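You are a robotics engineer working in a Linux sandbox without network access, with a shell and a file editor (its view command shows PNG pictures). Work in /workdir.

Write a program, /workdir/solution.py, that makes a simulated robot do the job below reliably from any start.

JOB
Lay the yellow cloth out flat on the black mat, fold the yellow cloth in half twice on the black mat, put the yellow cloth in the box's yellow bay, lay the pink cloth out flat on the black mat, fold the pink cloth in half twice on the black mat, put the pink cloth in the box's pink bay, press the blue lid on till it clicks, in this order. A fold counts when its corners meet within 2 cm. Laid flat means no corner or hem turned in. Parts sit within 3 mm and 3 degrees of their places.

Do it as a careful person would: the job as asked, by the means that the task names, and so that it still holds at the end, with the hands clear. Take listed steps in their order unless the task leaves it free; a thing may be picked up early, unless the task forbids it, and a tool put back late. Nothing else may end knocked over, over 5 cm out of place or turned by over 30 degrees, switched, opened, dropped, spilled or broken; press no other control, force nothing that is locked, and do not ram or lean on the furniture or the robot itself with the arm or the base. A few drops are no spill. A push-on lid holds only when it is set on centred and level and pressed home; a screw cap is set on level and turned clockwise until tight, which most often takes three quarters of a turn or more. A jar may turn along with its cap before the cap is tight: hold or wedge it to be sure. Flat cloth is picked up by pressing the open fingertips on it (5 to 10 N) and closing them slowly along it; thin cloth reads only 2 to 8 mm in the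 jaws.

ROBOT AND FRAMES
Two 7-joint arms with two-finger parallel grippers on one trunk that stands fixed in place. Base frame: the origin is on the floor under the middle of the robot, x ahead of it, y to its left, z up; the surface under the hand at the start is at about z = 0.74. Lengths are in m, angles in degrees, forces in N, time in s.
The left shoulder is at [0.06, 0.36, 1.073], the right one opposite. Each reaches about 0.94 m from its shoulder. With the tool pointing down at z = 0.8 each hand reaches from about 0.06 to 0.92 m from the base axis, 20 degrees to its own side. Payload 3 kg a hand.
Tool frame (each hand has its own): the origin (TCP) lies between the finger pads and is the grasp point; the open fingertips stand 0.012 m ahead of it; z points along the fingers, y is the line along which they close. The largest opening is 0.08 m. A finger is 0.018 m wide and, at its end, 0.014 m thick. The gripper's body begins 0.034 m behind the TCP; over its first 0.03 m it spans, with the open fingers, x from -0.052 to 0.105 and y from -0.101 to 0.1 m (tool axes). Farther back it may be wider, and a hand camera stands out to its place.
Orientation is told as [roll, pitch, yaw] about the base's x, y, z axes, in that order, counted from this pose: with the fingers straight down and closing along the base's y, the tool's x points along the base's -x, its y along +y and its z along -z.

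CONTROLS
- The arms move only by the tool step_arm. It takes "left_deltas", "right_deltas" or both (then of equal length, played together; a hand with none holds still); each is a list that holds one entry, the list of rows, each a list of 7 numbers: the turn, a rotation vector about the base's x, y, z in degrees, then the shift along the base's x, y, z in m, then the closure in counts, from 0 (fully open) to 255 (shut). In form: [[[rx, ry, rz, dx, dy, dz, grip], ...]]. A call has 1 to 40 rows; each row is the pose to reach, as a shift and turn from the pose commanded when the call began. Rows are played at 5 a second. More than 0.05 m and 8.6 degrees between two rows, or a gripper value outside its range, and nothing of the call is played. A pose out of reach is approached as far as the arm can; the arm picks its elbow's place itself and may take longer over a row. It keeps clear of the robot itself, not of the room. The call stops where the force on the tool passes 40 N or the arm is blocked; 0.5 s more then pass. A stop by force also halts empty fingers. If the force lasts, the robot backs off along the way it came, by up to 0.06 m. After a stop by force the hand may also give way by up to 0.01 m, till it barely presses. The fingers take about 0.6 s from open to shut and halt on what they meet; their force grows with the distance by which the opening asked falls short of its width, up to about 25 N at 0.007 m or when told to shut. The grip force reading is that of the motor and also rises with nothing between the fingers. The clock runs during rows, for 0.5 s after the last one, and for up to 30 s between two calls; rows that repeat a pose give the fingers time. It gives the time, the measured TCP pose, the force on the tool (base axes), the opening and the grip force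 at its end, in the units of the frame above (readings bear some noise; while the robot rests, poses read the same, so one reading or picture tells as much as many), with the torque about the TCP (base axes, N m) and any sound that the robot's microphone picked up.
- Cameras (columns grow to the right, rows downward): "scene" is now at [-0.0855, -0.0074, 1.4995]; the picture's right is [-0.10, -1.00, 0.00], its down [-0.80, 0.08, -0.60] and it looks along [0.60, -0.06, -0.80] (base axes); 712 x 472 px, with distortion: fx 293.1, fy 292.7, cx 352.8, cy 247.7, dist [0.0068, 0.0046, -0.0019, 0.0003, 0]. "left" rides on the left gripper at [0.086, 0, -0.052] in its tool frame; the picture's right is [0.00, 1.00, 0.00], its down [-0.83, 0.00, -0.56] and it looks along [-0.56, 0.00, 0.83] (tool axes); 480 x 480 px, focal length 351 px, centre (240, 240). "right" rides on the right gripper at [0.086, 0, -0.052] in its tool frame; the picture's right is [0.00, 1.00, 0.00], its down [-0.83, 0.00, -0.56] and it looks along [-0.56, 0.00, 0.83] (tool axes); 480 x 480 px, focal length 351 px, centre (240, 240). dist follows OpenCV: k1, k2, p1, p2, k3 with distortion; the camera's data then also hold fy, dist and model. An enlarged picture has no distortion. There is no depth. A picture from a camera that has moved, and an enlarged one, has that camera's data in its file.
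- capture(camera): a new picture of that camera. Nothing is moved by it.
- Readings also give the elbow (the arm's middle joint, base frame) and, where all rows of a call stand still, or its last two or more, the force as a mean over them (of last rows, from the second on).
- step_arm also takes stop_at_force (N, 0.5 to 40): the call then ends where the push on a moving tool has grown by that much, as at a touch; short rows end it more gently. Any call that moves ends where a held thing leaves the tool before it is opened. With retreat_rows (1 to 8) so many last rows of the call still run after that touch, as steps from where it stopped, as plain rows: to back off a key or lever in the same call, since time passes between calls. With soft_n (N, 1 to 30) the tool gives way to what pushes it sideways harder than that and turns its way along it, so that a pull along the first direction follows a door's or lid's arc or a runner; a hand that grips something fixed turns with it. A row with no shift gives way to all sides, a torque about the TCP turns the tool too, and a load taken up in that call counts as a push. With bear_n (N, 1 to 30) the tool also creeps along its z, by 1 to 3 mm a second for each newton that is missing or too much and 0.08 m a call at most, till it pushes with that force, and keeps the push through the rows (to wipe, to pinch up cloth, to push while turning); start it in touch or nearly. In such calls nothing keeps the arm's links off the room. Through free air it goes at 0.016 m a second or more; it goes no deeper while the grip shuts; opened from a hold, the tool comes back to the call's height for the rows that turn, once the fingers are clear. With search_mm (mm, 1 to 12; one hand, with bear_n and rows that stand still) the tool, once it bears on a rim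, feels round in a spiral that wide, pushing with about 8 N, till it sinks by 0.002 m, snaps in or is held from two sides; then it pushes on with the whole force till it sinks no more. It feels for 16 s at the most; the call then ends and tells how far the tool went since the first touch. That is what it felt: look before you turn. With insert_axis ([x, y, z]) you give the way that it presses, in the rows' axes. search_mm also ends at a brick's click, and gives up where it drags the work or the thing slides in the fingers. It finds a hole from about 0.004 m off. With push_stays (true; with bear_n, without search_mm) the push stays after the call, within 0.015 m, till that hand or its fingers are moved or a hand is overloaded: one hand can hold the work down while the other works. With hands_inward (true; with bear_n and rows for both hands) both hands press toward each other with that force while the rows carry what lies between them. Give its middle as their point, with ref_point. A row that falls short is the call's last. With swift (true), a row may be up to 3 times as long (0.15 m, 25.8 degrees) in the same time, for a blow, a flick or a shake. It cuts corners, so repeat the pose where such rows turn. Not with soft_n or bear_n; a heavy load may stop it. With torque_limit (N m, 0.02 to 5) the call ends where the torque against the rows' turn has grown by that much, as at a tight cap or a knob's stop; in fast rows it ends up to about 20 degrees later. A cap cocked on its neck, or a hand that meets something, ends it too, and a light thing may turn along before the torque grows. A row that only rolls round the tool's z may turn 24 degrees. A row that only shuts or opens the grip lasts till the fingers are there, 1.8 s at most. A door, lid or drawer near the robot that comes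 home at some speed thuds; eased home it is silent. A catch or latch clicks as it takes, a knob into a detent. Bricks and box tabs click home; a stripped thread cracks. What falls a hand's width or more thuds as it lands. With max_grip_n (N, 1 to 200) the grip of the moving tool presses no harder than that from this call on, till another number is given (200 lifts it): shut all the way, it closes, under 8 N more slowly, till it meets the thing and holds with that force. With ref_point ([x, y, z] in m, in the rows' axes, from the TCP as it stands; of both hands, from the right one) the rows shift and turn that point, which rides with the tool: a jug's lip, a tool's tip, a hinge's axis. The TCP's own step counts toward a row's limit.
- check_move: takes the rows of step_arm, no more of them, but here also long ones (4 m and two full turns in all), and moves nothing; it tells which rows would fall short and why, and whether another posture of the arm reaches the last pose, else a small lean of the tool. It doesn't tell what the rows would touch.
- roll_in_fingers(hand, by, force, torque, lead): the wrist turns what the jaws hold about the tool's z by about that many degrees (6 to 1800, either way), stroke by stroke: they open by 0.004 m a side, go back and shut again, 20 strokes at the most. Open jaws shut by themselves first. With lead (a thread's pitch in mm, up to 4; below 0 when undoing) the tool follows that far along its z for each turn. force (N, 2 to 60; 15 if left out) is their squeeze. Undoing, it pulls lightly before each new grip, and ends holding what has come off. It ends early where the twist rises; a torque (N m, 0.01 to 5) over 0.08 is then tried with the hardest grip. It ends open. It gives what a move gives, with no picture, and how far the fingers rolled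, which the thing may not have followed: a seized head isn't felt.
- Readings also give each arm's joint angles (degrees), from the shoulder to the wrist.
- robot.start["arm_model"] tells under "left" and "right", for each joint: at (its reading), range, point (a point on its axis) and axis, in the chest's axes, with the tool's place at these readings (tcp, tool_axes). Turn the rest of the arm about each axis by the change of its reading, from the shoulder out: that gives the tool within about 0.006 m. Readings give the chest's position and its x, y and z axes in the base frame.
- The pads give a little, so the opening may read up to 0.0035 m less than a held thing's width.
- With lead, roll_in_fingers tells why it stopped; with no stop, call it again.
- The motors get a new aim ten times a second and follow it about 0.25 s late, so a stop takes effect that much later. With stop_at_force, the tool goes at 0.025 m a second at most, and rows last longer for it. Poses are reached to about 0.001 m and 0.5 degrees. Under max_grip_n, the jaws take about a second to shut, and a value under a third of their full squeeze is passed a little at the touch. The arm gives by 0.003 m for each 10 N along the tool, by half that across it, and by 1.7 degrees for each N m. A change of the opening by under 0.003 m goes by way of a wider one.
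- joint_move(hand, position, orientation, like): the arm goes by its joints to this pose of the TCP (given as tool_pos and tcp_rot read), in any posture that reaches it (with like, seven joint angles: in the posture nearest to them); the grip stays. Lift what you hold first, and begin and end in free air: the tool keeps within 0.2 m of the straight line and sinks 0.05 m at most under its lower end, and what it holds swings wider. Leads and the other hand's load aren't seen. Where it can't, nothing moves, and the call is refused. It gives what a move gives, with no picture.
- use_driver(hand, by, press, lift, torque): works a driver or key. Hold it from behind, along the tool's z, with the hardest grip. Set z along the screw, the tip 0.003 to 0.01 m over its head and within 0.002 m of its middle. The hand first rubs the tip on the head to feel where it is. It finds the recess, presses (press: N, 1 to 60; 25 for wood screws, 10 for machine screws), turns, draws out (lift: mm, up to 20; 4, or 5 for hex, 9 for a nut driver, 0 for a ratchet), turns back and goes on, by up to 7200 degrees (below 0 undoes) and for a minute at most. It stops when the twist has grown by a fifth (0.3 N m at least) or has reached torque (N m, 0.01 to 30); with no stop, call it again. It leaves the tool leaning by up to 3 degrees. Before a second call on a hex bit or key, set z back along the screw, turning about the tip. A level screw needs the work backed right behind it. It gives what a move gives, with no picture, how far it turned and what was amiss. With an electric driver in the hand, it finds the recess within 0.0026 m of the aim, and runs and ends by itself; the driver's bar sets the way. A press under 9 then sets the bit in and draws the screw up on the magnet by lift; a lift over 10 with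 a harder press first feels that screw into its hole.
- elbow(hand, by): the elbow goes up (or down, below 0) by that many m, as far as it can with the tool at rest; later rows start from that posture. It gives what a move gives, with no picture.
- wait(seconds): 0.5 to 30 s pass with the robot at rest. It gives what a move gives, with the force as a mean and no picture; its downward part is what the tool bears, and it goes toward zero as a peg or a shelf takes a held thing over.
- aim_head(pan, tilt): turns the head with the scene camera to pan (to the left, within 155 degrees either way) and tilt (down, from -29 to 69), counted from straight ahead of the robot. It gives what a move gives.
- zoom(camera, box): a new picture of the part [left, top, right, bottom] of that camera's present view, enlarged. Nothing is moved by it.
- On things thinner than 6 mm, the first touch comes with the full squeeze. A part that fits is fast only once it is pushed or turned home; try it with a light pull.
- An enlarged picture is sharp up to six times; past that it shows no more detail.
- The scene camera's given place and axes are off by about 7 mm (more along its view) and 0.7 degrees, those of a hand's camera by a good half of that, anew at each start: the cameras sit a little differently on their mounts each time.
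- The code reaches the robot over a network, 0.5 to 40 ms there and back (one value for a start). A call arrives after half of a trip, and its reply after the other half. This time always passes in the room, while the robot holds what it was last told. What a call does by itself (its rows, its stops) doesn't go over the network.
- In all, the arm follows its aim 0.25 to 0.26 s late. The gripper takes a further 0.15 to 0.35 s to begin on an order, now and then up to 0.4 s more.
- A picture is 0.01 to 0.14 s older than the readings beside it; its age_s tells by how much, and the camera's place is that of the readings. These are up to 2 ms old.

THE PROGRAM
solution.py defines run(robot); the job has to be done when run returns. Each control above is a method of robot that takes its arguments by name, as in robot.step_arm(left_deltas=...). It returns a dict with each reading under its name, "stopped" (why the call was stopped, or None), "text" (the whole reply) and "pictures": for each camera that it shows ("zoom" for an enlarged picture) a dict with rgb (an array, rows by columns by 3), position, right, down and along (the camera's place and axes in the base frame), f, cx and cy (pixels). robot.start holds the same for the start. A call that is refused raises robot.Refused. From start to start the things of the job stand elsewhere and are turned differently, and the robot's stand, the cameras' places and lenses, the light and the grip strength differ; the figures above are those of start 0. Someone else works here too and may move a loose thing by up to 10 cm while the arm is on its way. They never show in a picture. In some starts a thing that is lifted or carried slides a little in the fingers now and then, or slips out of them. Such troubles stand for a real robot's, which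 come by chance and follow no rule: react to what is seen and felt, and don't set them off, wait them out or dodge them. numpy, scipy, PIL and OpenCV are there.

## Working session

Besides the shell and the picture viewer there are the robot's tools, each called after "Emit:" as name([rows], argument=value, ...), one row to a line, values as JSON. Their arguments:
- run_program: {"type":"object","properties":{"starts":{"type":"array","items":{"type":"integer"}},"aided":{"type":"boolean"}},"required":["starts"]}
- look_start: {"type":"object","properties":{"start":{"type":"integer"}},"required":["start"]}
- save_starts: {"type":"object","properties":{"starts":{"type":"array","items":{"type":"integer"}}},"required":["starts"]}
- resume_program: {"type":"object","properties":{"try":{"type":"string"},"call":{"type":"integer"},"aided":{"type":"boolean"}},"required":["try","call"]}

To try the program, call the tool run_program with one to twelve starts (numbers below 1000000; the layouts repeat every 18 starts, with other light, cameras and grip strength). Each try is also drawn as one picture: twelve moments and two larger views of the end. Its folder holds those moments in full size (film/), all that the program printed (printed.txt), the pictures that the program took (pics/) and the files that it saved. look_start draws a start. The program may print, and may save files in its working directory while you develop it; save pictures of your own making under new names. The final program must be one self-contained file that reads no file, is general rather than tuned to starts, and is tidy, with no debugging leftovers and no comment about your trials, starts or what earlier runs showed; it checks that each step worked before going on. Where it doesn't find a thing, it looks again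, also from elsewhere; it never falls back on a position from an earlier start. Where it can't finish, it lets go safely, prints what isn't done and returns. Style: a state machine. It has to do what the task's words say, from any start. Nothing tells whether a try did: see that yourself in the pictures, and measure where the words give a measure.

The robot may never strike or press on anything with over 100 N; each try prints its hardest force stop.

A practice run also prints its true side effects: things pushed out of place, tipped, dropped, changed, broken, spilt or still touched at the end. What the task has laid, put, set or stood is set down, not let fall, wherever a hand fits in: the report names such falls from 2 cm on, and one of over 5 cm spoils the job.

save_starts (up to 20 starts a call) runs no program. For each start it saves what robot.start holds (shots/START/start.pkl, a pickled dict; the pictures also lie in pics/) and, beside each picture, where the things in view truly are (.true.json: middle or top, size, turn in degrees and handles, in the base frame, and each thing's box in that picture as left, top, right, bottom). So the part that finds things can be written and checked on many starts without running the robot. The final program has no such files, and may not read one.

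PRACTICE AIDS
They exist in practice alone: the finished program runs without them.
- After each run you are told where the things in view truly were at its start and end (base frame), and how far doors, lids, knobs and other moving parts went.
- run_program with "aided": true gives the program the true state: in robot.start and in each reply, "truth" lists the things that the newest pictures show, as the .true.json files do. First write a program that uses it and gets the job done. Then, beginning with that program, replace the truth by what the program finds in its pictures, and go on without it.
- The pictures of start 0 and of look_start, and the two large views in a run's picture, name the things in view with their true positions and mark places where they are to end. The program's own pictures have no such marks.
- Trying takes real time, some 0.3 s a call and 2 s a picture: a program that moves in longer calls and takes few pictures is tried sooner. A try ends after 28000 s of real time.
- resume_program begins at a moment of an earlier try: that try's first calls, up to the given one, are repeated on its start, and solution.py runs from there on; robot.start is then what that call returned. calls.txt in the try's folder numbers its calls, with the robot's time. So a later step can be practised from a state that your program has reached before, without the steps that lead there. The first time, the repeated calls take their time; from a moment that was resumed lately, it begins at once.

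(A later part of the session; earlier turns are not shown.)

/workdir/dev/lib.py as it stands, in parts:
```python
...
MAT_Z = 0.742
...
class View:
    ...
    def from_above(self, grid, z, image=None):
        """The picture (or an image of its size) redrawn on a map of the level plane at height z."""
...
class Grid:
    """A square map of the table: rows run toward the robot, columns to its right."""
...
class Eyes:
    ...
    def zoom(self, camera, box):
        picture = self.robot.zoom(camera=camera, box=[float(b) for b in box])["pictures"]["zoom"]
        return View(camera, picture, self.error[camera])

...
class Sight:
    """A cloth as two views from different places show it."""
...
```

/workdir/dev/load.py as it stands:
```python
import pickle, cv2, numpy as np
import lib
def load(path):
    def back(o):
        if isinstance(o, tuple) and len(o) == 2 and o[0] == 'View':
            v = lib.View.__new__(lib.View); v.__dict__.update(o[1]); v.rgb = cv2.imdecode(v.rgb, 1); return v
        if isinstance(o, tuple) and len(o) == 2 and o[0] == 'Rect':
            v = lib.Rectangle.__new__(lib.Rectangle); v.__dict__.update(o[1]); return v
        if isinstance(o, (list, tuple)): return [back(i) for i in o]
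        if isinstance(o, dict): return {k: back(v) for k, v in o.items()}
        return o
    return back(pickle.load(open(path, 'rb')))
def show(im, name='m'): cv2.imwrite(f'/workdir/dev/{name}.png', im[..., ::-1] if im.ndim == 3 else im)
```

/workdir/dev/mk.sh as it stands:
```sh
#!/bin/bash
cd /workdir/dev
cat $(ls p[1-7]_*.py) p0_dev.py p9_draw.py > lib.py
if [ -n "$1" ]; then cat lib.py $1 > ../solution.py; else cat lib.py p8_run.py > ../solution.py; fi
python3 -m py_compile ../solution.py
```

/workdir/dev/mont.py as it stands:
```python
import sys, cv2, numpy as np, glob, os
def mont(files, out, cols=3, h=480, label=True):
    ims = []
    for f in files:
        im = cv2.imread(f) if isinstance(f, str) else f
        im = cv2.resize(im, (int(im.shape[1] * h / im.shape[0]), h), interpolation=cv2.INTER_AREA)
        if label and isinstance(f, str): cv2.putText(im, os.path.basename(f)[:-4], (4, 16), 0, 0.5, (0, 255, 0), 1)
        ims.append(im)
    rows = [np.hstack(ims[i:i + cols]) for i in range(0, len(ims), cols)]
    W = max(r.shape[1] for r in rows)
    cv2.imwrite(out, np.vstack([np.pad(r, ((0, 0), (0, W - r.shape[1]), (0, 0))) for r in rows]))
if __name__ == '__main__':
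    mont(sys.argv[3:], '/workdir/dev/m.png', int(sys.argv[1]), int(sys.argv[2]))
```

```bash
cd /workdir; cat dev/e5.py; cd runs; python3 ../dev/mont.py 6 300 007_start{3,16,5}/*sight.jpg
```

```text
class Work:
    def __init__(self, robot):
        self.robot = robot
        self.arms, self.eyes = Arms(robot), Eyes(robot)

    def park(self, hands=HANDS):
        self.arms.travel({h: pose((0.45, SIDE[h] * 0.42), 1.08) for h in hands}, rest=0)

    def survey(self):
        arms, eyes = self.arms, self.eyes
        self.park()
        scene = eyes.capture("scene"); mat = find_mat(scene)
        views = [eyes.zoom_on(scene, with_height(mat.corners(0.04), MAT_Z))]
        arms.travel({h: aimed([min(mat.centre[0] - 0.02, 0.58), mat.centre[1] + SIDE[h] * 0.26, MAT_Z + 0.36], [*mat.centre, MAT_Z], -SIDE[h] * 90) for h in HANDS}, rest=2)
        views += [eyes.capture(h) for h in HANDS]
        arms.travel(self.stereo_poses(mat.centre), rest=2)
        views += [eyes.capture(h) for h in HANDS]
        mat = calibrate(eyes, views, mat)
        scene.correct(eyes.error["scene"]); self.scene = scene
        self.table = Table(mat, Rectangle(mat.centre + [0.01, -0.275], 0, (0.35, 0.176)))

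    def stereo_poses(self, c):
        return {h: aimed([min(c[0], 0.52), c[1] + SIDE[h] * 0.14, MAT_Z + 0.38], [*c, MAT_Z]) for h in HANDS}

    def sharp(self, camera, colour):
        whole = self.eyes.capture(camera)
        mask = cloth_mask(whole, colour, (whole.eye[2] - MAT_Z) / whole.focal[0])
        return self.eyes.sharpen(whole, mask)

    def look(self, colour, c):
        arms = self.arms
        for h in HANDS: arms.gap[h] = OPEN
        if c[1] < self.table.mat.centre[1] + 0.15:
            arms.travel(self.stereo_poses(c), rest=2)
            views = [self.sharp(h, colour) for h in HANDS]
        else:
            views = []
            for s in (-1, 1):
                arms.travel({"left": aimed([min(c[0], 0.64), c[1] + s * 0.1, MAT_Z + 0.34], [*c, MAT_Z]), "right": pose((0.45, -0.35), 1.05)}, rest=2)
                views.append(self.sharp("left", colour))
        trace("save", "sight", dict(views=views, colour=colour, mat=self.table.mat))
        return Sight(views, colour)

    def pinch(self, poses, press=True):
        arms = self.arms
        for h in poses: arms.gap[h] = PINCH_GAP
        ways = {h: [p + [0, 0, 0.075, 0, 0, 0]] for h, p in poses.items()}
        for h in HANDS:
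            if h not in poses: ways[h] = [pose((0.45, SIDE[h] * 0.42), 1.08)]
        arms.travel(ways)
        arms.move({h: p + [0, 0, 0.005 if press else 0.002, 0, 0, 0] for h, p in poses.items()}, step=0.025)
        if press:
            arms.play({h: [arms.aim[h]] * 3 for h in poses}, bear_n=6)
        arms.play({h: [arms.shifted(h, dx=0.0002 * (i % 2)) for i in range(1, 5)] for h in poses}, {h: [0.0] * 4 for h in poses}, **({"bear_n": 6} if press else {}))
        print("   widths", [arms.width(h) for h in poses])

    def release(self, hands):
        arms = self.arms
        arms.set_gap({h: 0.04 for h in hands})
        arms.move({h: arms.shifted(h, dz=0.09) for h in hands})

    def drag(self, plan, press):
        _, h, pinch, hang, laid = plan
        arms = self.arms
        self.pinch({h: pinch}, press)
        up = within_reach(h, pose(pinch[:2] * 0.8 + hang[:2] * 0.2, 1.05, pinch[5]))
        arms.move({h: [up, hang]}, step=0.07, turn=16, swift=True)
        arms.play({h: [hang + [0, 0, s, 0, 0, 0] for s in (0.07, -0.03, 0.07, -0.03, 0.07, 0, 0, 0)]}, swift=True)
        arms.move({h: laid})
        self.release([h])

    def spread(self, plan):
        _, pinches, way, yaws, offset = plan
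        arms, table = self.arms, self.table
        self.pinch(pinches)
        span = dist(pinches["left"][:2], pinches["right"][:2]) - 0.004
        up = table.abreast(-0.19 * way, 1.03, span, yaws, offset)
        arms.move({h: [arms.shifted(h, dz=0.1), up[h]] for h in HANDS})
        arms.move({h: arms.aim[h] + [0, SIDE[h] * (0.34 - span) / 2, 0, 0, 0, 0] for h in HANDS}, step=0.01, stop_at_force=2.5)
        span = dist(arms.aim["left"][:2], arms.aim["right"][:2]) - 0.006
        print("   span", span)
        up = table.abreast(-0.19 * way, 1.03, span, yaws, offset)
        arms.play({h: [up[h] + [0, 0, s, 0, 0, 0] for s in (0.06, -0.02, 0.06, -0.02, 0.04, 0, 0)] for h in HANDS}, swift=True)
        self.eyes.zoom_on(self.scene, with_height(table.mat.corners(0.02) + [-0.19 * way, 0], 0.92))
        seq = [table.abreast(-0.18 * way, 0.995, span, yaws, offset), table.abreast(0.107 * way, PINCH_Z + 0.004, span - 0.002, yaws, offset)]
        arms.move({h: [s[h] for s in seq] for h in HANDS})
        self.release(HANDS)

    def choose(self, sight, held):
        def belief(t):
            s = t.signs
            score = (1.0 - max(abs(s["angle"].mean() - 90) - 8, 0) / 12 - (s["bluntness"].mean() - 0.001) / 0.0007 + 2.0 * s["agree"].mean(0).min() + 1.0 * s["agree"].mean())
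            if any(dist(t.xy, p) < 0.04 for p in held): score -= 1.5
            return 1 / (1 + math.exp(-score))
        for t in sight.tips: t.belief = belief(t)
        options = []
        for a, b in itertools.permutations(sight.tips, 2):
            d = dist(a.xy, b.xy)
            adj = float(np.interp(d, [0.14, 0.2, 0.23, 0.26, 0.285], [0.4, 0.7, 1, 1, 0.05]))
            value = math.sqrt(a.belief * b.belief) * adj
            if d > 0.14 and value > 0.25 and (a.xy - b.xy)[1] > -0.03: options.append((value, a, b))
        best = None
        for value, a, b in sorted(options, key=lambda o: -o[0])[:6]:
            plan = self.table.plan_spread({h: t.xy - t.out * PINCH_INSET for h, t in zip(HANDS, (a, b))}, {"left": a.out, "right": b.out}, sight.centre)
            if plan and (best is None or value - 0.15 * plan[0] > best[0]): best = (value - 0.15 * plan[0], plan)
        if best: return "spread", best[1]
        for t in sorted(sight.tips, key=lambda t: -t.belief):
            plan = self.table.plan_drag(t.xy - t.out * PINCH_INSET, t.out)
            if plan: return "drag", plan

def is_flat(sight):
    r = Rectangle.around(sight.grid.cells(sight.footprint)[::3])
    print("   area", round(sight.area, 4), "rect", r.size.round(3), round(r.yaw), "fill", round(sight.area / r.size.prod(), 3))
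    return r.size.min() > 0.22 and sight.area / r.size.prod() > 0.93

def run(robot):
    w = Work(robot); w.survey(); mat = w.table.mat
    w.arms.travel({"left": pose((0.45, 0.4), 1.08), "right": aimed([min(mat.centre[0], 0.58), mat.centre[1] - 0.37, 1.14], [mat.centre[0] + 0.02, mat.centre[1] - 0.37, MAT_Z])}, rest=2)
    v = w.eyes.capture("right"); trace("save", "box", dict(view=w.eyes.sharpen(v, np.ones((480, 480), bool), 2), whole=v, mat=mat))
    colour = "yellow" if round(mat.centre[0] * 20 - 0.9) % 2 == 0 else "pink"
    g = Grid((0.55, 0.3), 0.45, 0.003)
    c = g.points[blobs(opened(colour_mask(w.scene.from_above(g, 0.76), colour), 4))[0]].mean(0)
    held = []
    for it in range(8):
        sight = w.look(colour, c); c = mat.centre
        flat = is_flat(sight)
        t0 = time.time(); kind, plan = w.choose(sight, held); print("CYCLE", it, kind, "plan %.1f s" % (time.time() - t0), plan)
        trace("img", "sight", draw_sight(sight, [plan[2]] if kind == "drag" else list(plan[1].values())))
        if flat or it == 7: break
        if kind == "drag":
            w.drag(plan, it > 0); held = []
        else:
            w.spread(plan); held = [w.arms.aim[h][:2] for h in HANDS]
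```

View /workdir/dev/m.png

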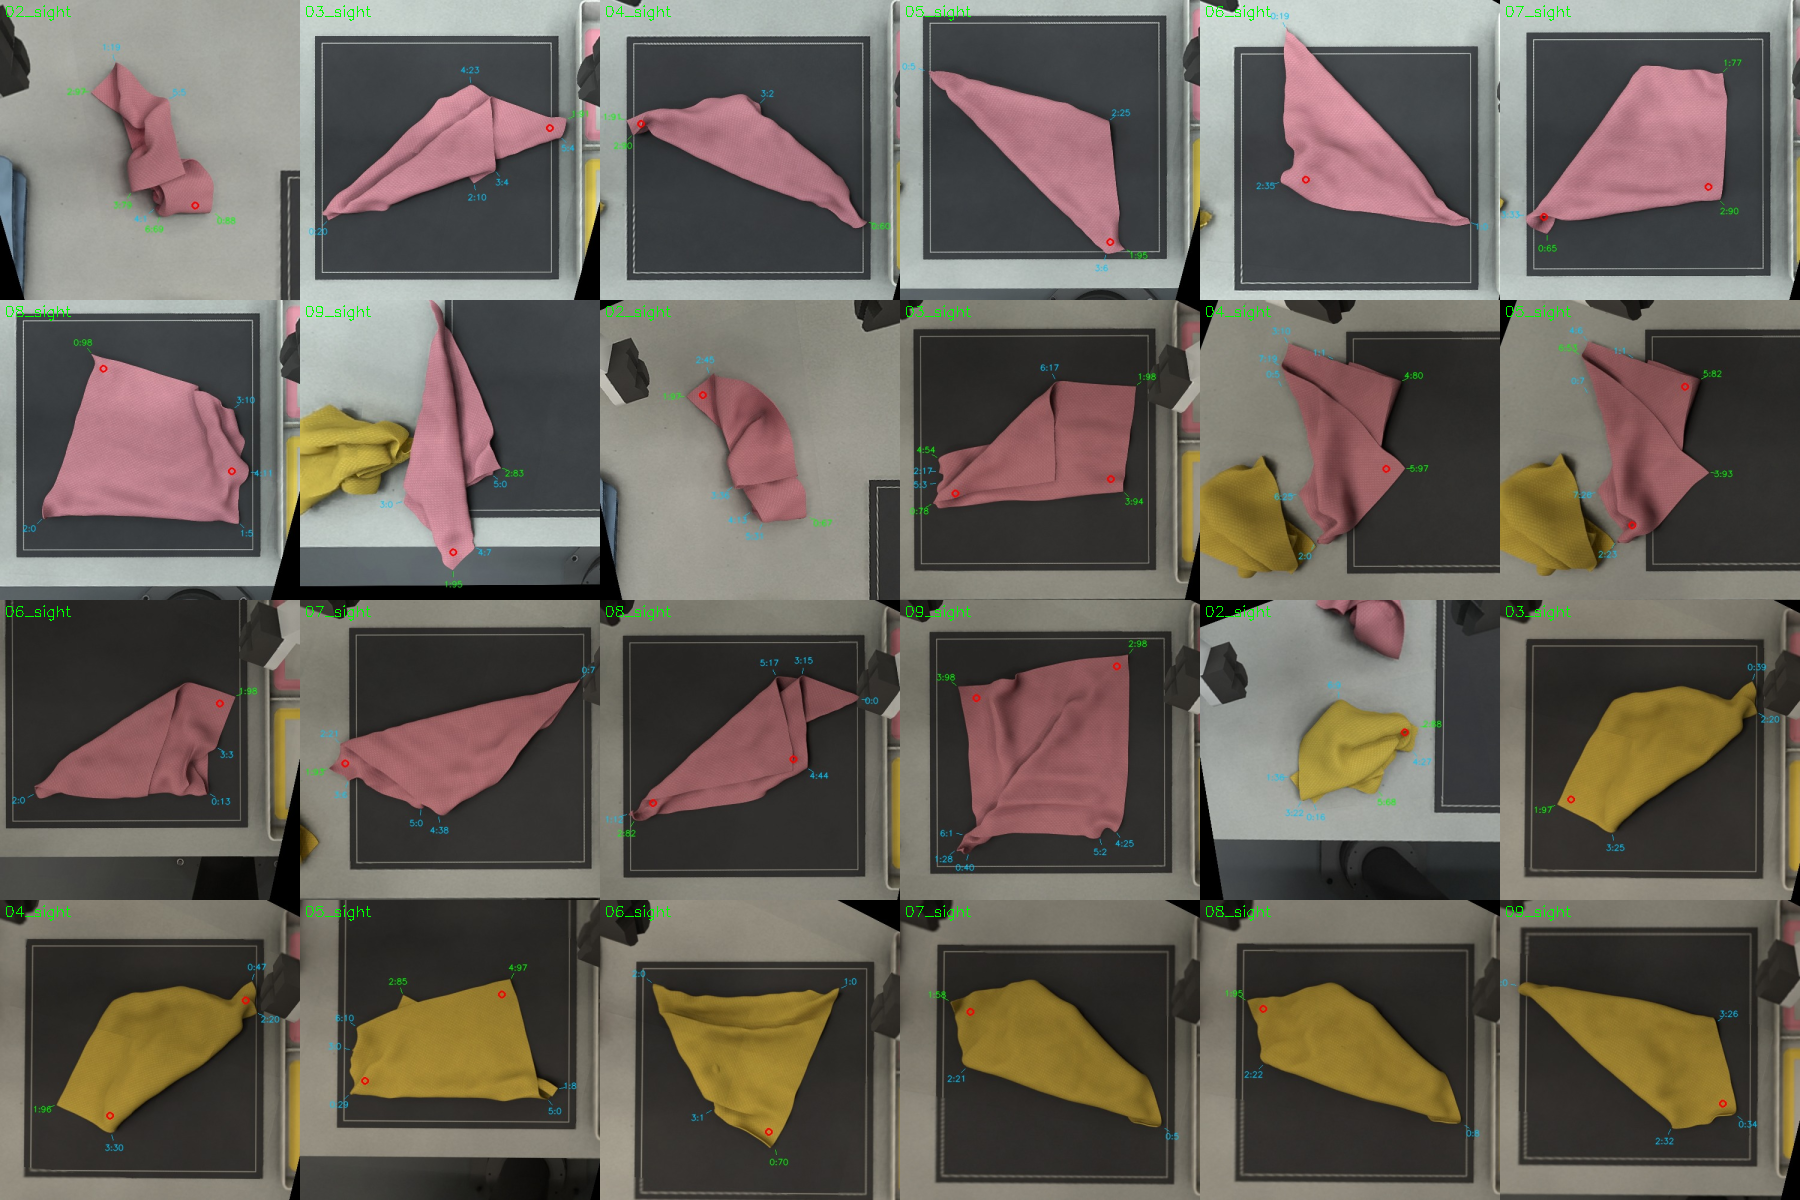

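```bash
cd /workdir/dev; ./mk.sh e5.py; cat > t4.py <<'E'
from load import *
from lib import *
import sys
ims=[]
for f in ['007_start3/07','007_start16/03','007_start5/05','007_start5/04']:
    d=load(f'../runs/{f}_sight.pkl'); s=Sight(d['views'],d['colour'])
    g=Grid(s.centre,0.17,0.0004)
    ims.append(s.views[1].from_above(g,MAT_Z+0.004))
show(np.vstack([np.hstack(ims[:2]),np.hstack(ims[2:])]))
E
python3 t4.py
```

```text
(no output)
```

View /workdir/dev/m.png

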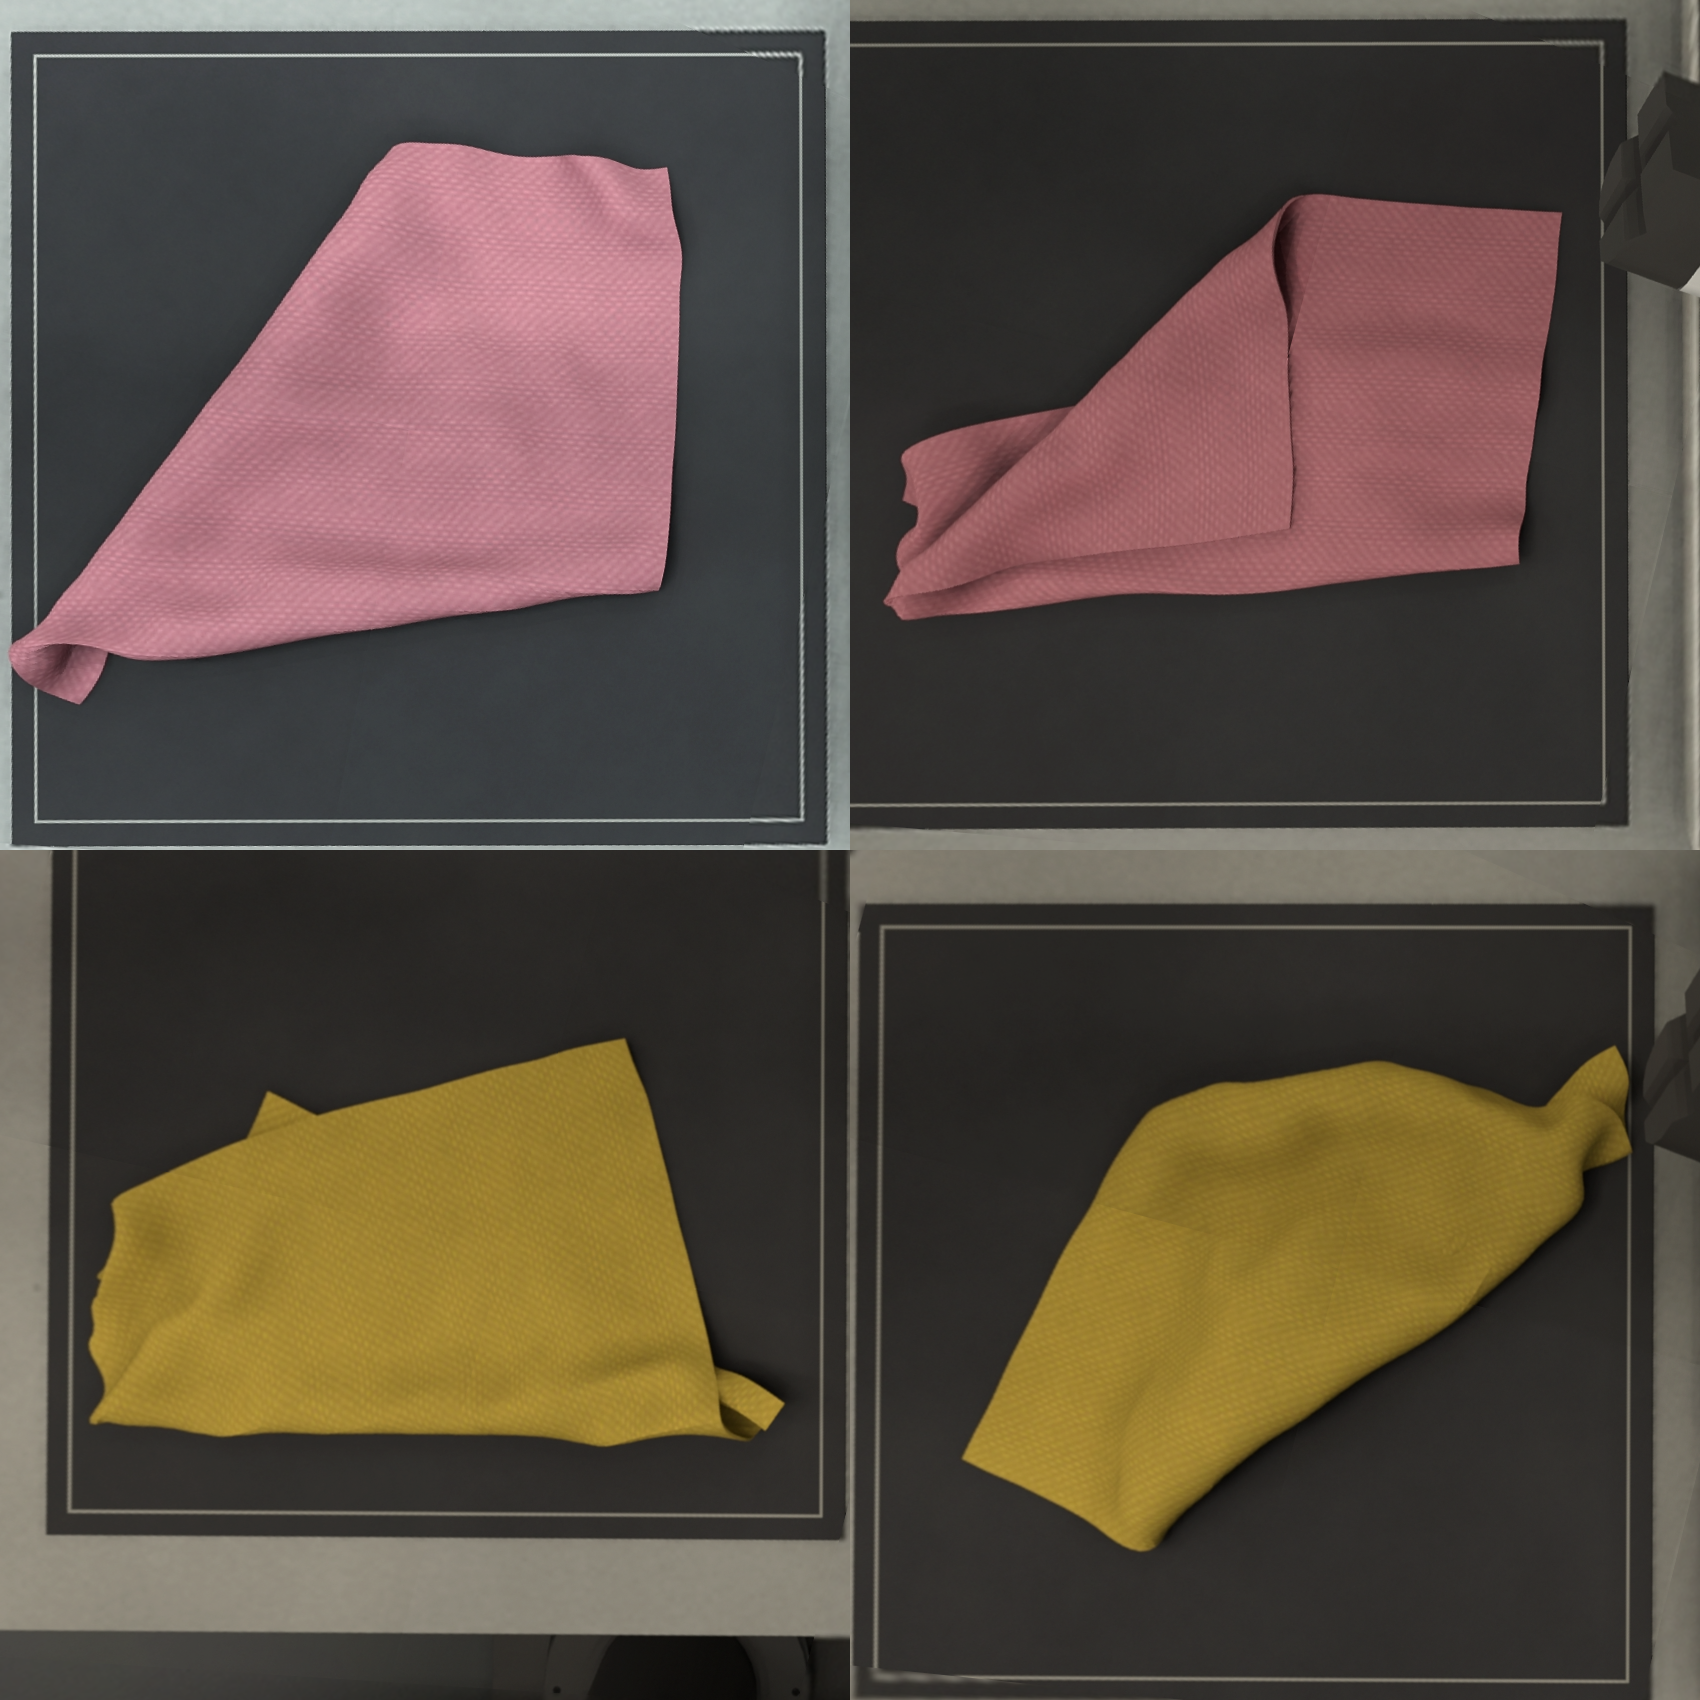

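```bash
cd /workdir/runs; for d in 00[2-7]*; do echo $d $(ls $d/pics | wc -l) $(ls $d | tr '\n' ' ' | cut -c1-150); done; python3 - <<'E'
import json,glob
for f in sorted(glob.glob('007_start*/pics/*zoom.json')):
    d=json.load(open(f))
    if d.get('position',[0,0,0])[2]>1.4: print(f)
E
ls 004_start1/pics 005_start1/pics | tr '\n' ' '
```

```text
002_start1 6 pics
003_start1 18 calls.txt film film.png pics printed.txt solution.py
004_start1 14 calls.txt film film.png pics printed.txt solution.py
004_start2 14 calls.txt film film.png pics printed.txt solution.py
004_start3 14 calls.txt film film.png pics printed.txt solution.py
004_start4 14 calls.txt film film.png pics printed.txt solution.py
005_start1 28 calls.txt film film.png pics printed.txt solution.py top0.png top1.png top2.png
005_start3 28 calls.txt film film.png pics printed.txt solution.py top0.png top1.png top2.png
006_start2 72 01_calib.pkl 02_heap.pkl 03_look.pkl 03_top.jpg 04_look.pkl 04_top.jpg 05_look.pkl 05_top.jpg 06_look.pkl 06_top.jpg 07_look.pkl 07_top.jpg calls.txt
006_start3 60 01_calib.pkl 02_heap.pkl 03_look.pkl 03_top.jpg 04_look.pkl 04_top.jpg 05_look.pkl 05_top.jpg 06_look.pkl 06_top.jpg 07_look.pkl 07_top.jpg calls.txt
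007_start16 166 01_box.pkl 02_sight.jpg 02_sight.pkl 03_sight.jpg 03_sight.pkl 04_sight.jpg 04_sight.pkl 05_sight.jpg 05_sight.pkl 06_sight.jpg 06_sight.pkl 07_sight.
007_start3 170 01_box.pkl 02_sight.jpg 02_sight.pkl 03_sight.jpg 03_sight.pkl 04_sight.jpg 04_sight.pkl 05_sight.jpg 05_sight.pkl 06_sight.jpg 06_sight.pkl 07_sight.
007_start4 18 calls.txt film film.png pics printed.txt solution.py
007_start5 168 01_box.pkl 02_sight.jpg 02_sight.pkl 03_sight.jpg 03_sight.pkl 04_sight.jpg 04_sight.pkl 05_sight.jpg 05_sight.pkl 06_sight.jpg 06_sight.pkl 07_sight.
007_start16/pics/003_zoom.json
007_start16/pics/058_zoom.json
007_start16/pics/104_zoom.json
007_start16/pics/168_zoom.json
007_start3/pics/003_zoom.json
007_start3/pics/146_zoom.json
007_start3/pics/171_zoom.json
007_start4/pics/003_zoom.json
007_start5/pics/003_zoom.json
007_start5/pics/082_zoom.json
007_start5/pics/106_zoom.json
004_start1/pics: 000_left.json 000_left.png 000_right.json 000_right.png 000_scene.json 000_scene.png 005_left.json 005_left.png 009_zoom.json 009_zoom.png 012_right.json 012_right.png 013_scene.json 013_scene.png  005_start1/pics: 000_left.json 000_left.png 000_right.json 000_right.png 000_scene.json 000_scene.png 003_left.json 003_left.png 008_left.json 008_left.png 011_left.json 011_left.png 014_zoom.json 014_zoom.png 017_zoom.json 017_zoom.png 024_left.json 024_left.png 029_left.json 029_left.png 031_left.json 031_left.png 035_zoom.json 035_zoom.png 037_zoom.json 037_zoom.png 044_left.json 044_left.png 
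```

```bash
cd /workdir/runs; python3 ../dev/mont.py 4 300 007_start16/pics/{058,104,168}_zoom.png 007_start3/pics/{146,171}_zoom.png 007_start5/pics/{082,106}_zoom.png 004_start*/pics/009_zoom.png  005_start*/pics/{014,035}_zoom.png
```

```text
(no output)
```

View /workdir/dev/m.png

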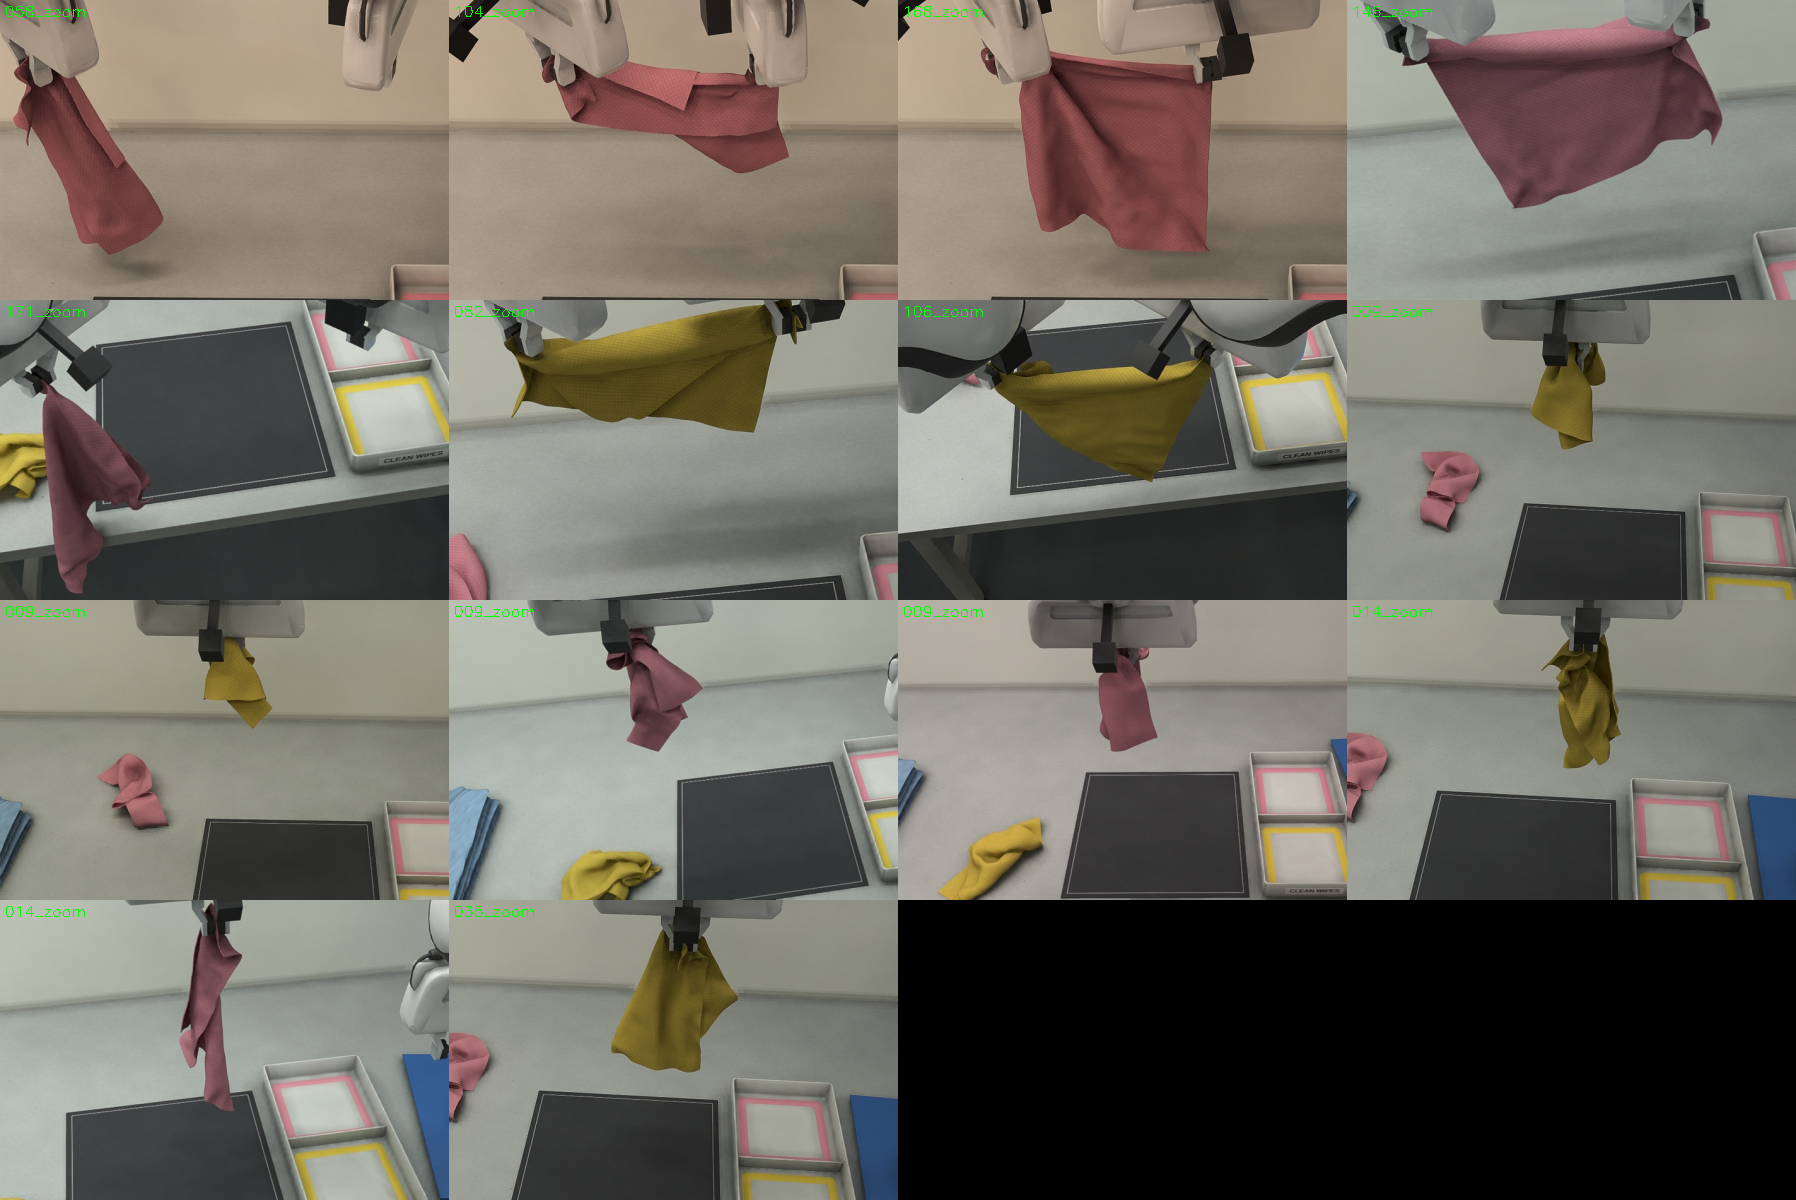

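```bash
cd /workdir/runs; grep -n -B3 -A1 STOP 007_start{3,16,5}/printed.txt | cut -c1-420 | head -60; tail -25 007_start16/calls.txt | cut -c1-160
```

```text
007_start3/printed.txt-63-       -19.53759478,  61.35438559]), array([ 0.51929751, -0.15984781,  0.762     ,  0.        ,  0.        ,
007_start3/printed.txt-64-       60.        ]))
007_start3/printed.txt-65-   . t=84.4 L [0.452, 0.417, 1.078] [0, 0, 0] F[-1, 0, 1] w0.0798 g0 R [0.451, -0.119, 0.825] [1, 0, 64] F[0, 0, 1] w0.0396 g0 {'swift': True} 
007_start3/printed.txt:66:   . t=85.8 L [0.453, 0.417, 1.078] [0, 0, 0] F[1, 0, 0] w0.0798 g0 R [0.451, -0.12, 0.756] [1, 0, 64] F[-1, 0, 2] w0.0393 g0  STOP:stopped in row 3 (right hand): the force on the tool passed its limit at 40 N (the readings are from after the stop); the commanded pose is now the me stops so far: 1, the hardest at 40 N
007_start3/printed.txt-67-   . t=86.9 L [0.453, 0.417, 1.078] [0, 0, 0] F[2, 0, 0] w0.0798 g0 R [0.451, -0.12, 0.756] [0, 0, 64] F[-1, -1, 5] w0.0393 g0 {'bear_n': 6}  stops so far: 1, the hardest at 40 N
--
007_start3/printed.txt-101-   . t=139.1 L [0.509, 0.106, 0.757] [0, 0, 4] F[0, -4, 6] w0.0072 g25 R [0.544, -0.108, 0.757] [0, 0, 57] F[-1, 3, 7] w0.0044 g6 {'bear_n': 6}  stops so far: 1, the hardest at 40 N
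007_start3/printed.txt-102-   widths [0.0072, 0.0044]
007_start3/printed.txt-103-   . t=141.9 L [0.786, 0.082, 1.024] [1, -2, -45] F[0, -1, -1] w0.0066 g25 R [0.784, -0.138, 1.028] [0, 0, 60] F[0, 1, 0] w0.0033 g5   stops so far: 1, the hardest at 40 N
007_start3/printed.txt:104:   . t=143.4 L [0.785, 0.097, 1.025] [1, -2, -45] F[0, -2, 0] w0.0066 g24 R [0.785, -0.156, 1.028] [0, 0, 60] F[-1, 2, -1] w0.0037 g4 {'stop_at_force': 2.5} STOP:stopped in row 3 (left hand): the force on the tool changed by as much as was asked; the commanded pose now lies on the row's line, as far along as th stops so far: 1, the hardest at 40 N
007_start3/printed.txt-105-   span 0.24660017814720558
--
007_start3/printed.txt-122-   . t=176.2 L [0.405, 0.14, 1.028] [0, 0, 45] F[0, -1, 0] w0.0028 g4 R [0.404, -0.2, 1.027] [0, 0, 135] F[1, 0, 0] w0.0000 g20 {'stop_at_force': 2.5}  stops so far: 1, the hardest at 40 N
007_start3/printed.txt-123-   span 0.3339999069110813
007_start3/printed.txt-124-   . t=178.1 L [0.401, 0.135, 1.028] [0, 0, 45] F[-1, 1, 0] w0.0028 g4 R [0.406, -0.197, 1.027] [0, 0, 135] F[0, -1, 0] w0.0000 g20 {'swift': True}  stops so far: 1, the hardest at 40 N
007_start3/printed.txt:125:   . t=181.0 L [0.694, 0.136, 0.758] [1, 0, 45] F[-1, -2, 5] w0.0032 g4 R [0.696, -0.192, 0.754] [1, 0, 135] F[-1, 0, 4] w0.0000 g19  STOP:stopped in row 10 (right hand): the force on the tool passed its limit at 40 N (the readings are from after the stop); the commanded pose is now the m stops so far: 2, the hardest at 40 N
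007_start3/printed.txt-126-   . t=182.9 L [0.694, 0.137, 0.758] [1, 0, 45] F[0, 0, 0] w0.0400 g0 R [0.696, -0.19, 0.756] [1, 0, 135] F[1, 5, 1] w0.0393 g0   stops so far: 2, the hardest at 40 N
--
007_start16/printed.txt-68-   . t=114.7 L [0.392, 0.296, 0.755] [0, 0, -34] F[0, 1, 6] w0.0039 g41 R [0.578, 0.225, 0.757] [0, 0, 114] F[0, 0, 7] w0.0034 g6 {'bear_n': 6} 
007_start16/printed.txt-69-   widths [0.0039, 0.0034]
007_start16/printed.txt-70-   . t=118.1 L [0.684, 0.218, 1.028] [0, 1, -45] F[0, -1, -1] w0.0039 g40 R [0.682, 0.024, 1.026] [0, 0, 105] F[0, 2, 0] w0.0034 g6  
007_start16/printed.txt:71:   . t=119.2 L [0.684, 0.22, 1.028] [0, 1, -45] F[0, -3, -1] w0.0039 g40 R [0.683, 0.021, 1.026] [0, 0, 105] F[-1, 2, 0] w0.0036 g7 {'stop_at_force': 2.5} STOP:stopped in row 2 (left hand): the force on the tool changed by as much as was asked; the commanded pose now lies on the row's line, as far along as th
007_start16/printed.txt-72-   span 0.19350303255840498
--
007_start16/printed.txt-120-   . t=194.1 L [0.431, 0.239, 0.755] [0, 0, -47] F[-2, 2, 12] w0.0031 g40 R [0.491, 0.051, 0.757] [0, 0, 59] F[-1, 1, 6] w0.0011 g40 {'bear_n': 6} 
007_start16/printed.txt-121-   widths [0.0031, 0.0011]
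007_start16/printed.txt-122-   . t=196.9 L [0.685, 0.216, 1.028] [0, 0, -60] F[1, -1, 0] w0.0031 g40 R [0.684, 0.022, 1.027] [0, 1, 15] F[0, 0, 1] w0.0002 g38  
007_start16/printed.txt:123:   . t=198.1 L [0.684, 0.22, 1.028] [0, 0, -60] F[-1, -2, 0] w0.0031 g40 R [0.684, 0.017, 1.027] [0, 0, 15] F[0, 2, 0] w0.0002 g38 {'stop_at_force': 2.5} STOP:stopped in row 2 (left hand): the force on the tool changed by as much as was asked; the commanded pose now lies on the row's line, as far along as th
007_start16/printed.txt-124-   span 0.19660088844820003
--
007_start5/printed.txt-31-   . t=41.7 L [0.489, 0.115, 0.828] [0, 0, -71] F[0, 1, 0] w0.0397 g0 R [0.448, -0.419, 1.079] [0, 0, 0] F[0, 0, 0] w0.0801 g0 {'swift': True} 
007_start5/printed.txt-32-   . t=42.8 L [0.49, 0.116, 0.759] [0, 0, -71] F[-1, 0, 1] w0.0397 g0 R [0.448, -0.419, 1.08] [0, 0, 0] F[0, 0, 0] w0.0801 g0  
007_start5/printed.txt-33-   . t=43.9 L [0.49, 0.116, 0.756] [0, 0, -71] F[0, 1, 3] w0.0391 g0 R [0.448, -0.419, 1.08] [0, 0, 0] F[0, 0, 0] w0.0801 g0 {'bear_n': 6} 
007_start5/printed.txt:34:   . t=44.6 L [0.49, 0.116, 0.756] [0, 0, -71] F[0, 0, 2] w0.0234 g0 R [0.448, -0.419, 1.08] [0, 0, 0] F[1, 0, 0] w0.0801 g0 {'bear_n': 6} STOP:stopped in row 1 (left hand): the force on the tool passed its limit at 40 N (the readings are from after the stop); the commanded pose is now the mea stops so far: 1, the hardest at 40 N
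007_start5/printed.txt-35-   widths [0.0234]
--
007_start5/printed.txt-50-   . t=73.5 L [0.47, 0.061, 0.757] [0, 0, 12] F[0, -1, 6] w0.0036 g7 R [0.621, -0.117, 0.758] [0, 0, 125] F[0, -2, 6] w0.0035 g43 {'bear_n': 6}  stops so far: 1, the hardest at 40 N
007_start5/printed.txt-51-   widths [0.0036, 0.0035]
007_start5/printed.txt-52-   . t=77.7 L [0.736, 0.136, 1.027] [0, 0, -45] F[0, -1, 0] w0.0035 g7 R [0.734, -0.098, 1.027] [0, 0, 10] F[0, 0, 0] w0.0031 g43   stops so far: 1, the hardest at 40 N
007_start5/printed.txt:53:   . t=78.8 L [0.736, 0.14, 1.027] [0, 0, -45] F[1, -3, 0] w0.0036 g8 R [0.734, -0.102, 1.028] [0, 0, 11] F[0, 2, -1] w0.0034 g43 {'stop_at_force': 2.5} STOP:stopped in row 2 (left hand): the force on the tool changed by as much as was asked; the commanded pose now lies on the row's line, as far along as th stops so far: 1, the hardest at 40 N
007_start5/printed.txt-54-   span 0.23540530234441828
--
007_start5/printed.txt-68-   . t=104.1 L [0.449, 0.142, 0.757] [0, 0, -46] F[0, 2, 5] w0.0042 g16 R [0.566, -0.041, 0.756] [0, 0, -32] F[-1, -2, 6] w0.0028 g10 {'bear_n': 6}  stops so far: 1, the hardest at 40 N
007_start5/printed.txt-69-   widths [0.0042, 0.0028]
007_start5/printed.txt-70-   . t=108.4 L [0.356, 0.127, 1.026] [0, 0, -136] F[0, 0, -1] w0.0037 g16 R [0.354, -0.084, 1.028] [0, 0, -45] F[0, 1, 0] w0.0028 g10   stops so far: 1, the hardest at 40 N
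007_start5/printed.txt:71:   . t=109.7 L [0.356, 0.136, 1.027] [0, 0, -136] F[0, -3, 0] w0.0033 g43 R [0.355, -0.094, 1.028] [0, 0, -45] F[0, 2, 0] w0.0028 g10 {'stop_at_force': 2.5} STOP:stopped in row 2 (left hand): the force on the tool changed by as much as was asked; the commanded pose now lies on the row's line, as far along as th stops so far: 1, the hardest at 40 N
007_start5/printed.txt-72-   span 0.22420703725125343
134 184.4 s zoom
135 184.4 s zoom
136 184.5 s zoom
137 190.1 s step_arm
138 191.2 s step_arm
139 192.4 s step_arm
140 194.1 s step_arm
141 196.9 s step_arm
142 198.1 s step_arm
143 200.7 s step_arm
144 200.8 s zoom
145 203.5 s step_arm
146 204.6 s step_arm
147 207.0 s step_arm
148 209.2 s step_arm
149 209.2 s capture
150 209.3 s zoom
151 209.4 s zoom
152 209.5 s zoom
153 209.5 s zoom
154 209.6 s capture
155 209.7 s zoom
156 209.7 s zoom
157 209.8 s zoom
158 209.9 s zoom
```

```bash
cd /workdir/runs; ls 007_start4/pics; cat 007_start4/pics/003_zoom.json | head -c 900; echo; grep calib 007_start*/printed.txt; python3 ../dev/mont.py 3 400 007_start4/pics/00[2-9]*.png 007_start4/pics/01*.png
```

```text
000_left.json
000_left.png
000_right.json
000_right.png
000_scene.json
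000_scene.png
002_scene.json
002_scene.png
003_zoom.json
003_zoom.png
005_left.json
005_left.png
006_right.json
006_right.png
009_left.json
009_left.png
010_right.json
010_right.png
{"position": [-0.0776, -0.0004, 1.5099], "right": [-0.0043, -1.0, 0.0], "down": [-0.7185, 0.0031, -0.6955], "along": [0.6955, -0.003, -0.7185], "f": 1566.9, "cx": 464.7, "cy": 171.2, "age_s": 0.096}
007_start16/printed.txt:calib mat [0.4946 0.1195 0.0029 0.3072] rms 0.53 [95, 100, 100, 100, 97] [-37.1, 112.5, 102.2, 116.2, 12.6, -1.0, 1.5, -2.2, -5.9, 2.6, 4.6, -4.8, -6.3, 3.5, -2.3, -3.6, 3.6, 0.5]
007_start3/printed.txt:calib mat [ 0.5943 -0.0299  0.0015  0.3096] rms 0.19 [100, 100, 100, 100, 100] [6.4, 9.7, 1.6, 0.7, 4.0, 9.0, -0.6, -3.8, -0.2, -0.6, 4.1, -2.8, 4.9, -1.7, 2.0, -3.6, 3.8, -1.5]
007_start5/printed.txt:calib mat [ 0.5457  0.0198 -0.0083  0.3041] rms 0.36 [100, 98, 71, 96, 70] [-11.2, -1.4, 25.9, -18.4, -16.0, 6.6, 2.3, 3.3, 12.6, 2.1, 9.1, 14.7, 1.9, 2.5, 2.2, 2.7, -7.4, 6.3]
```

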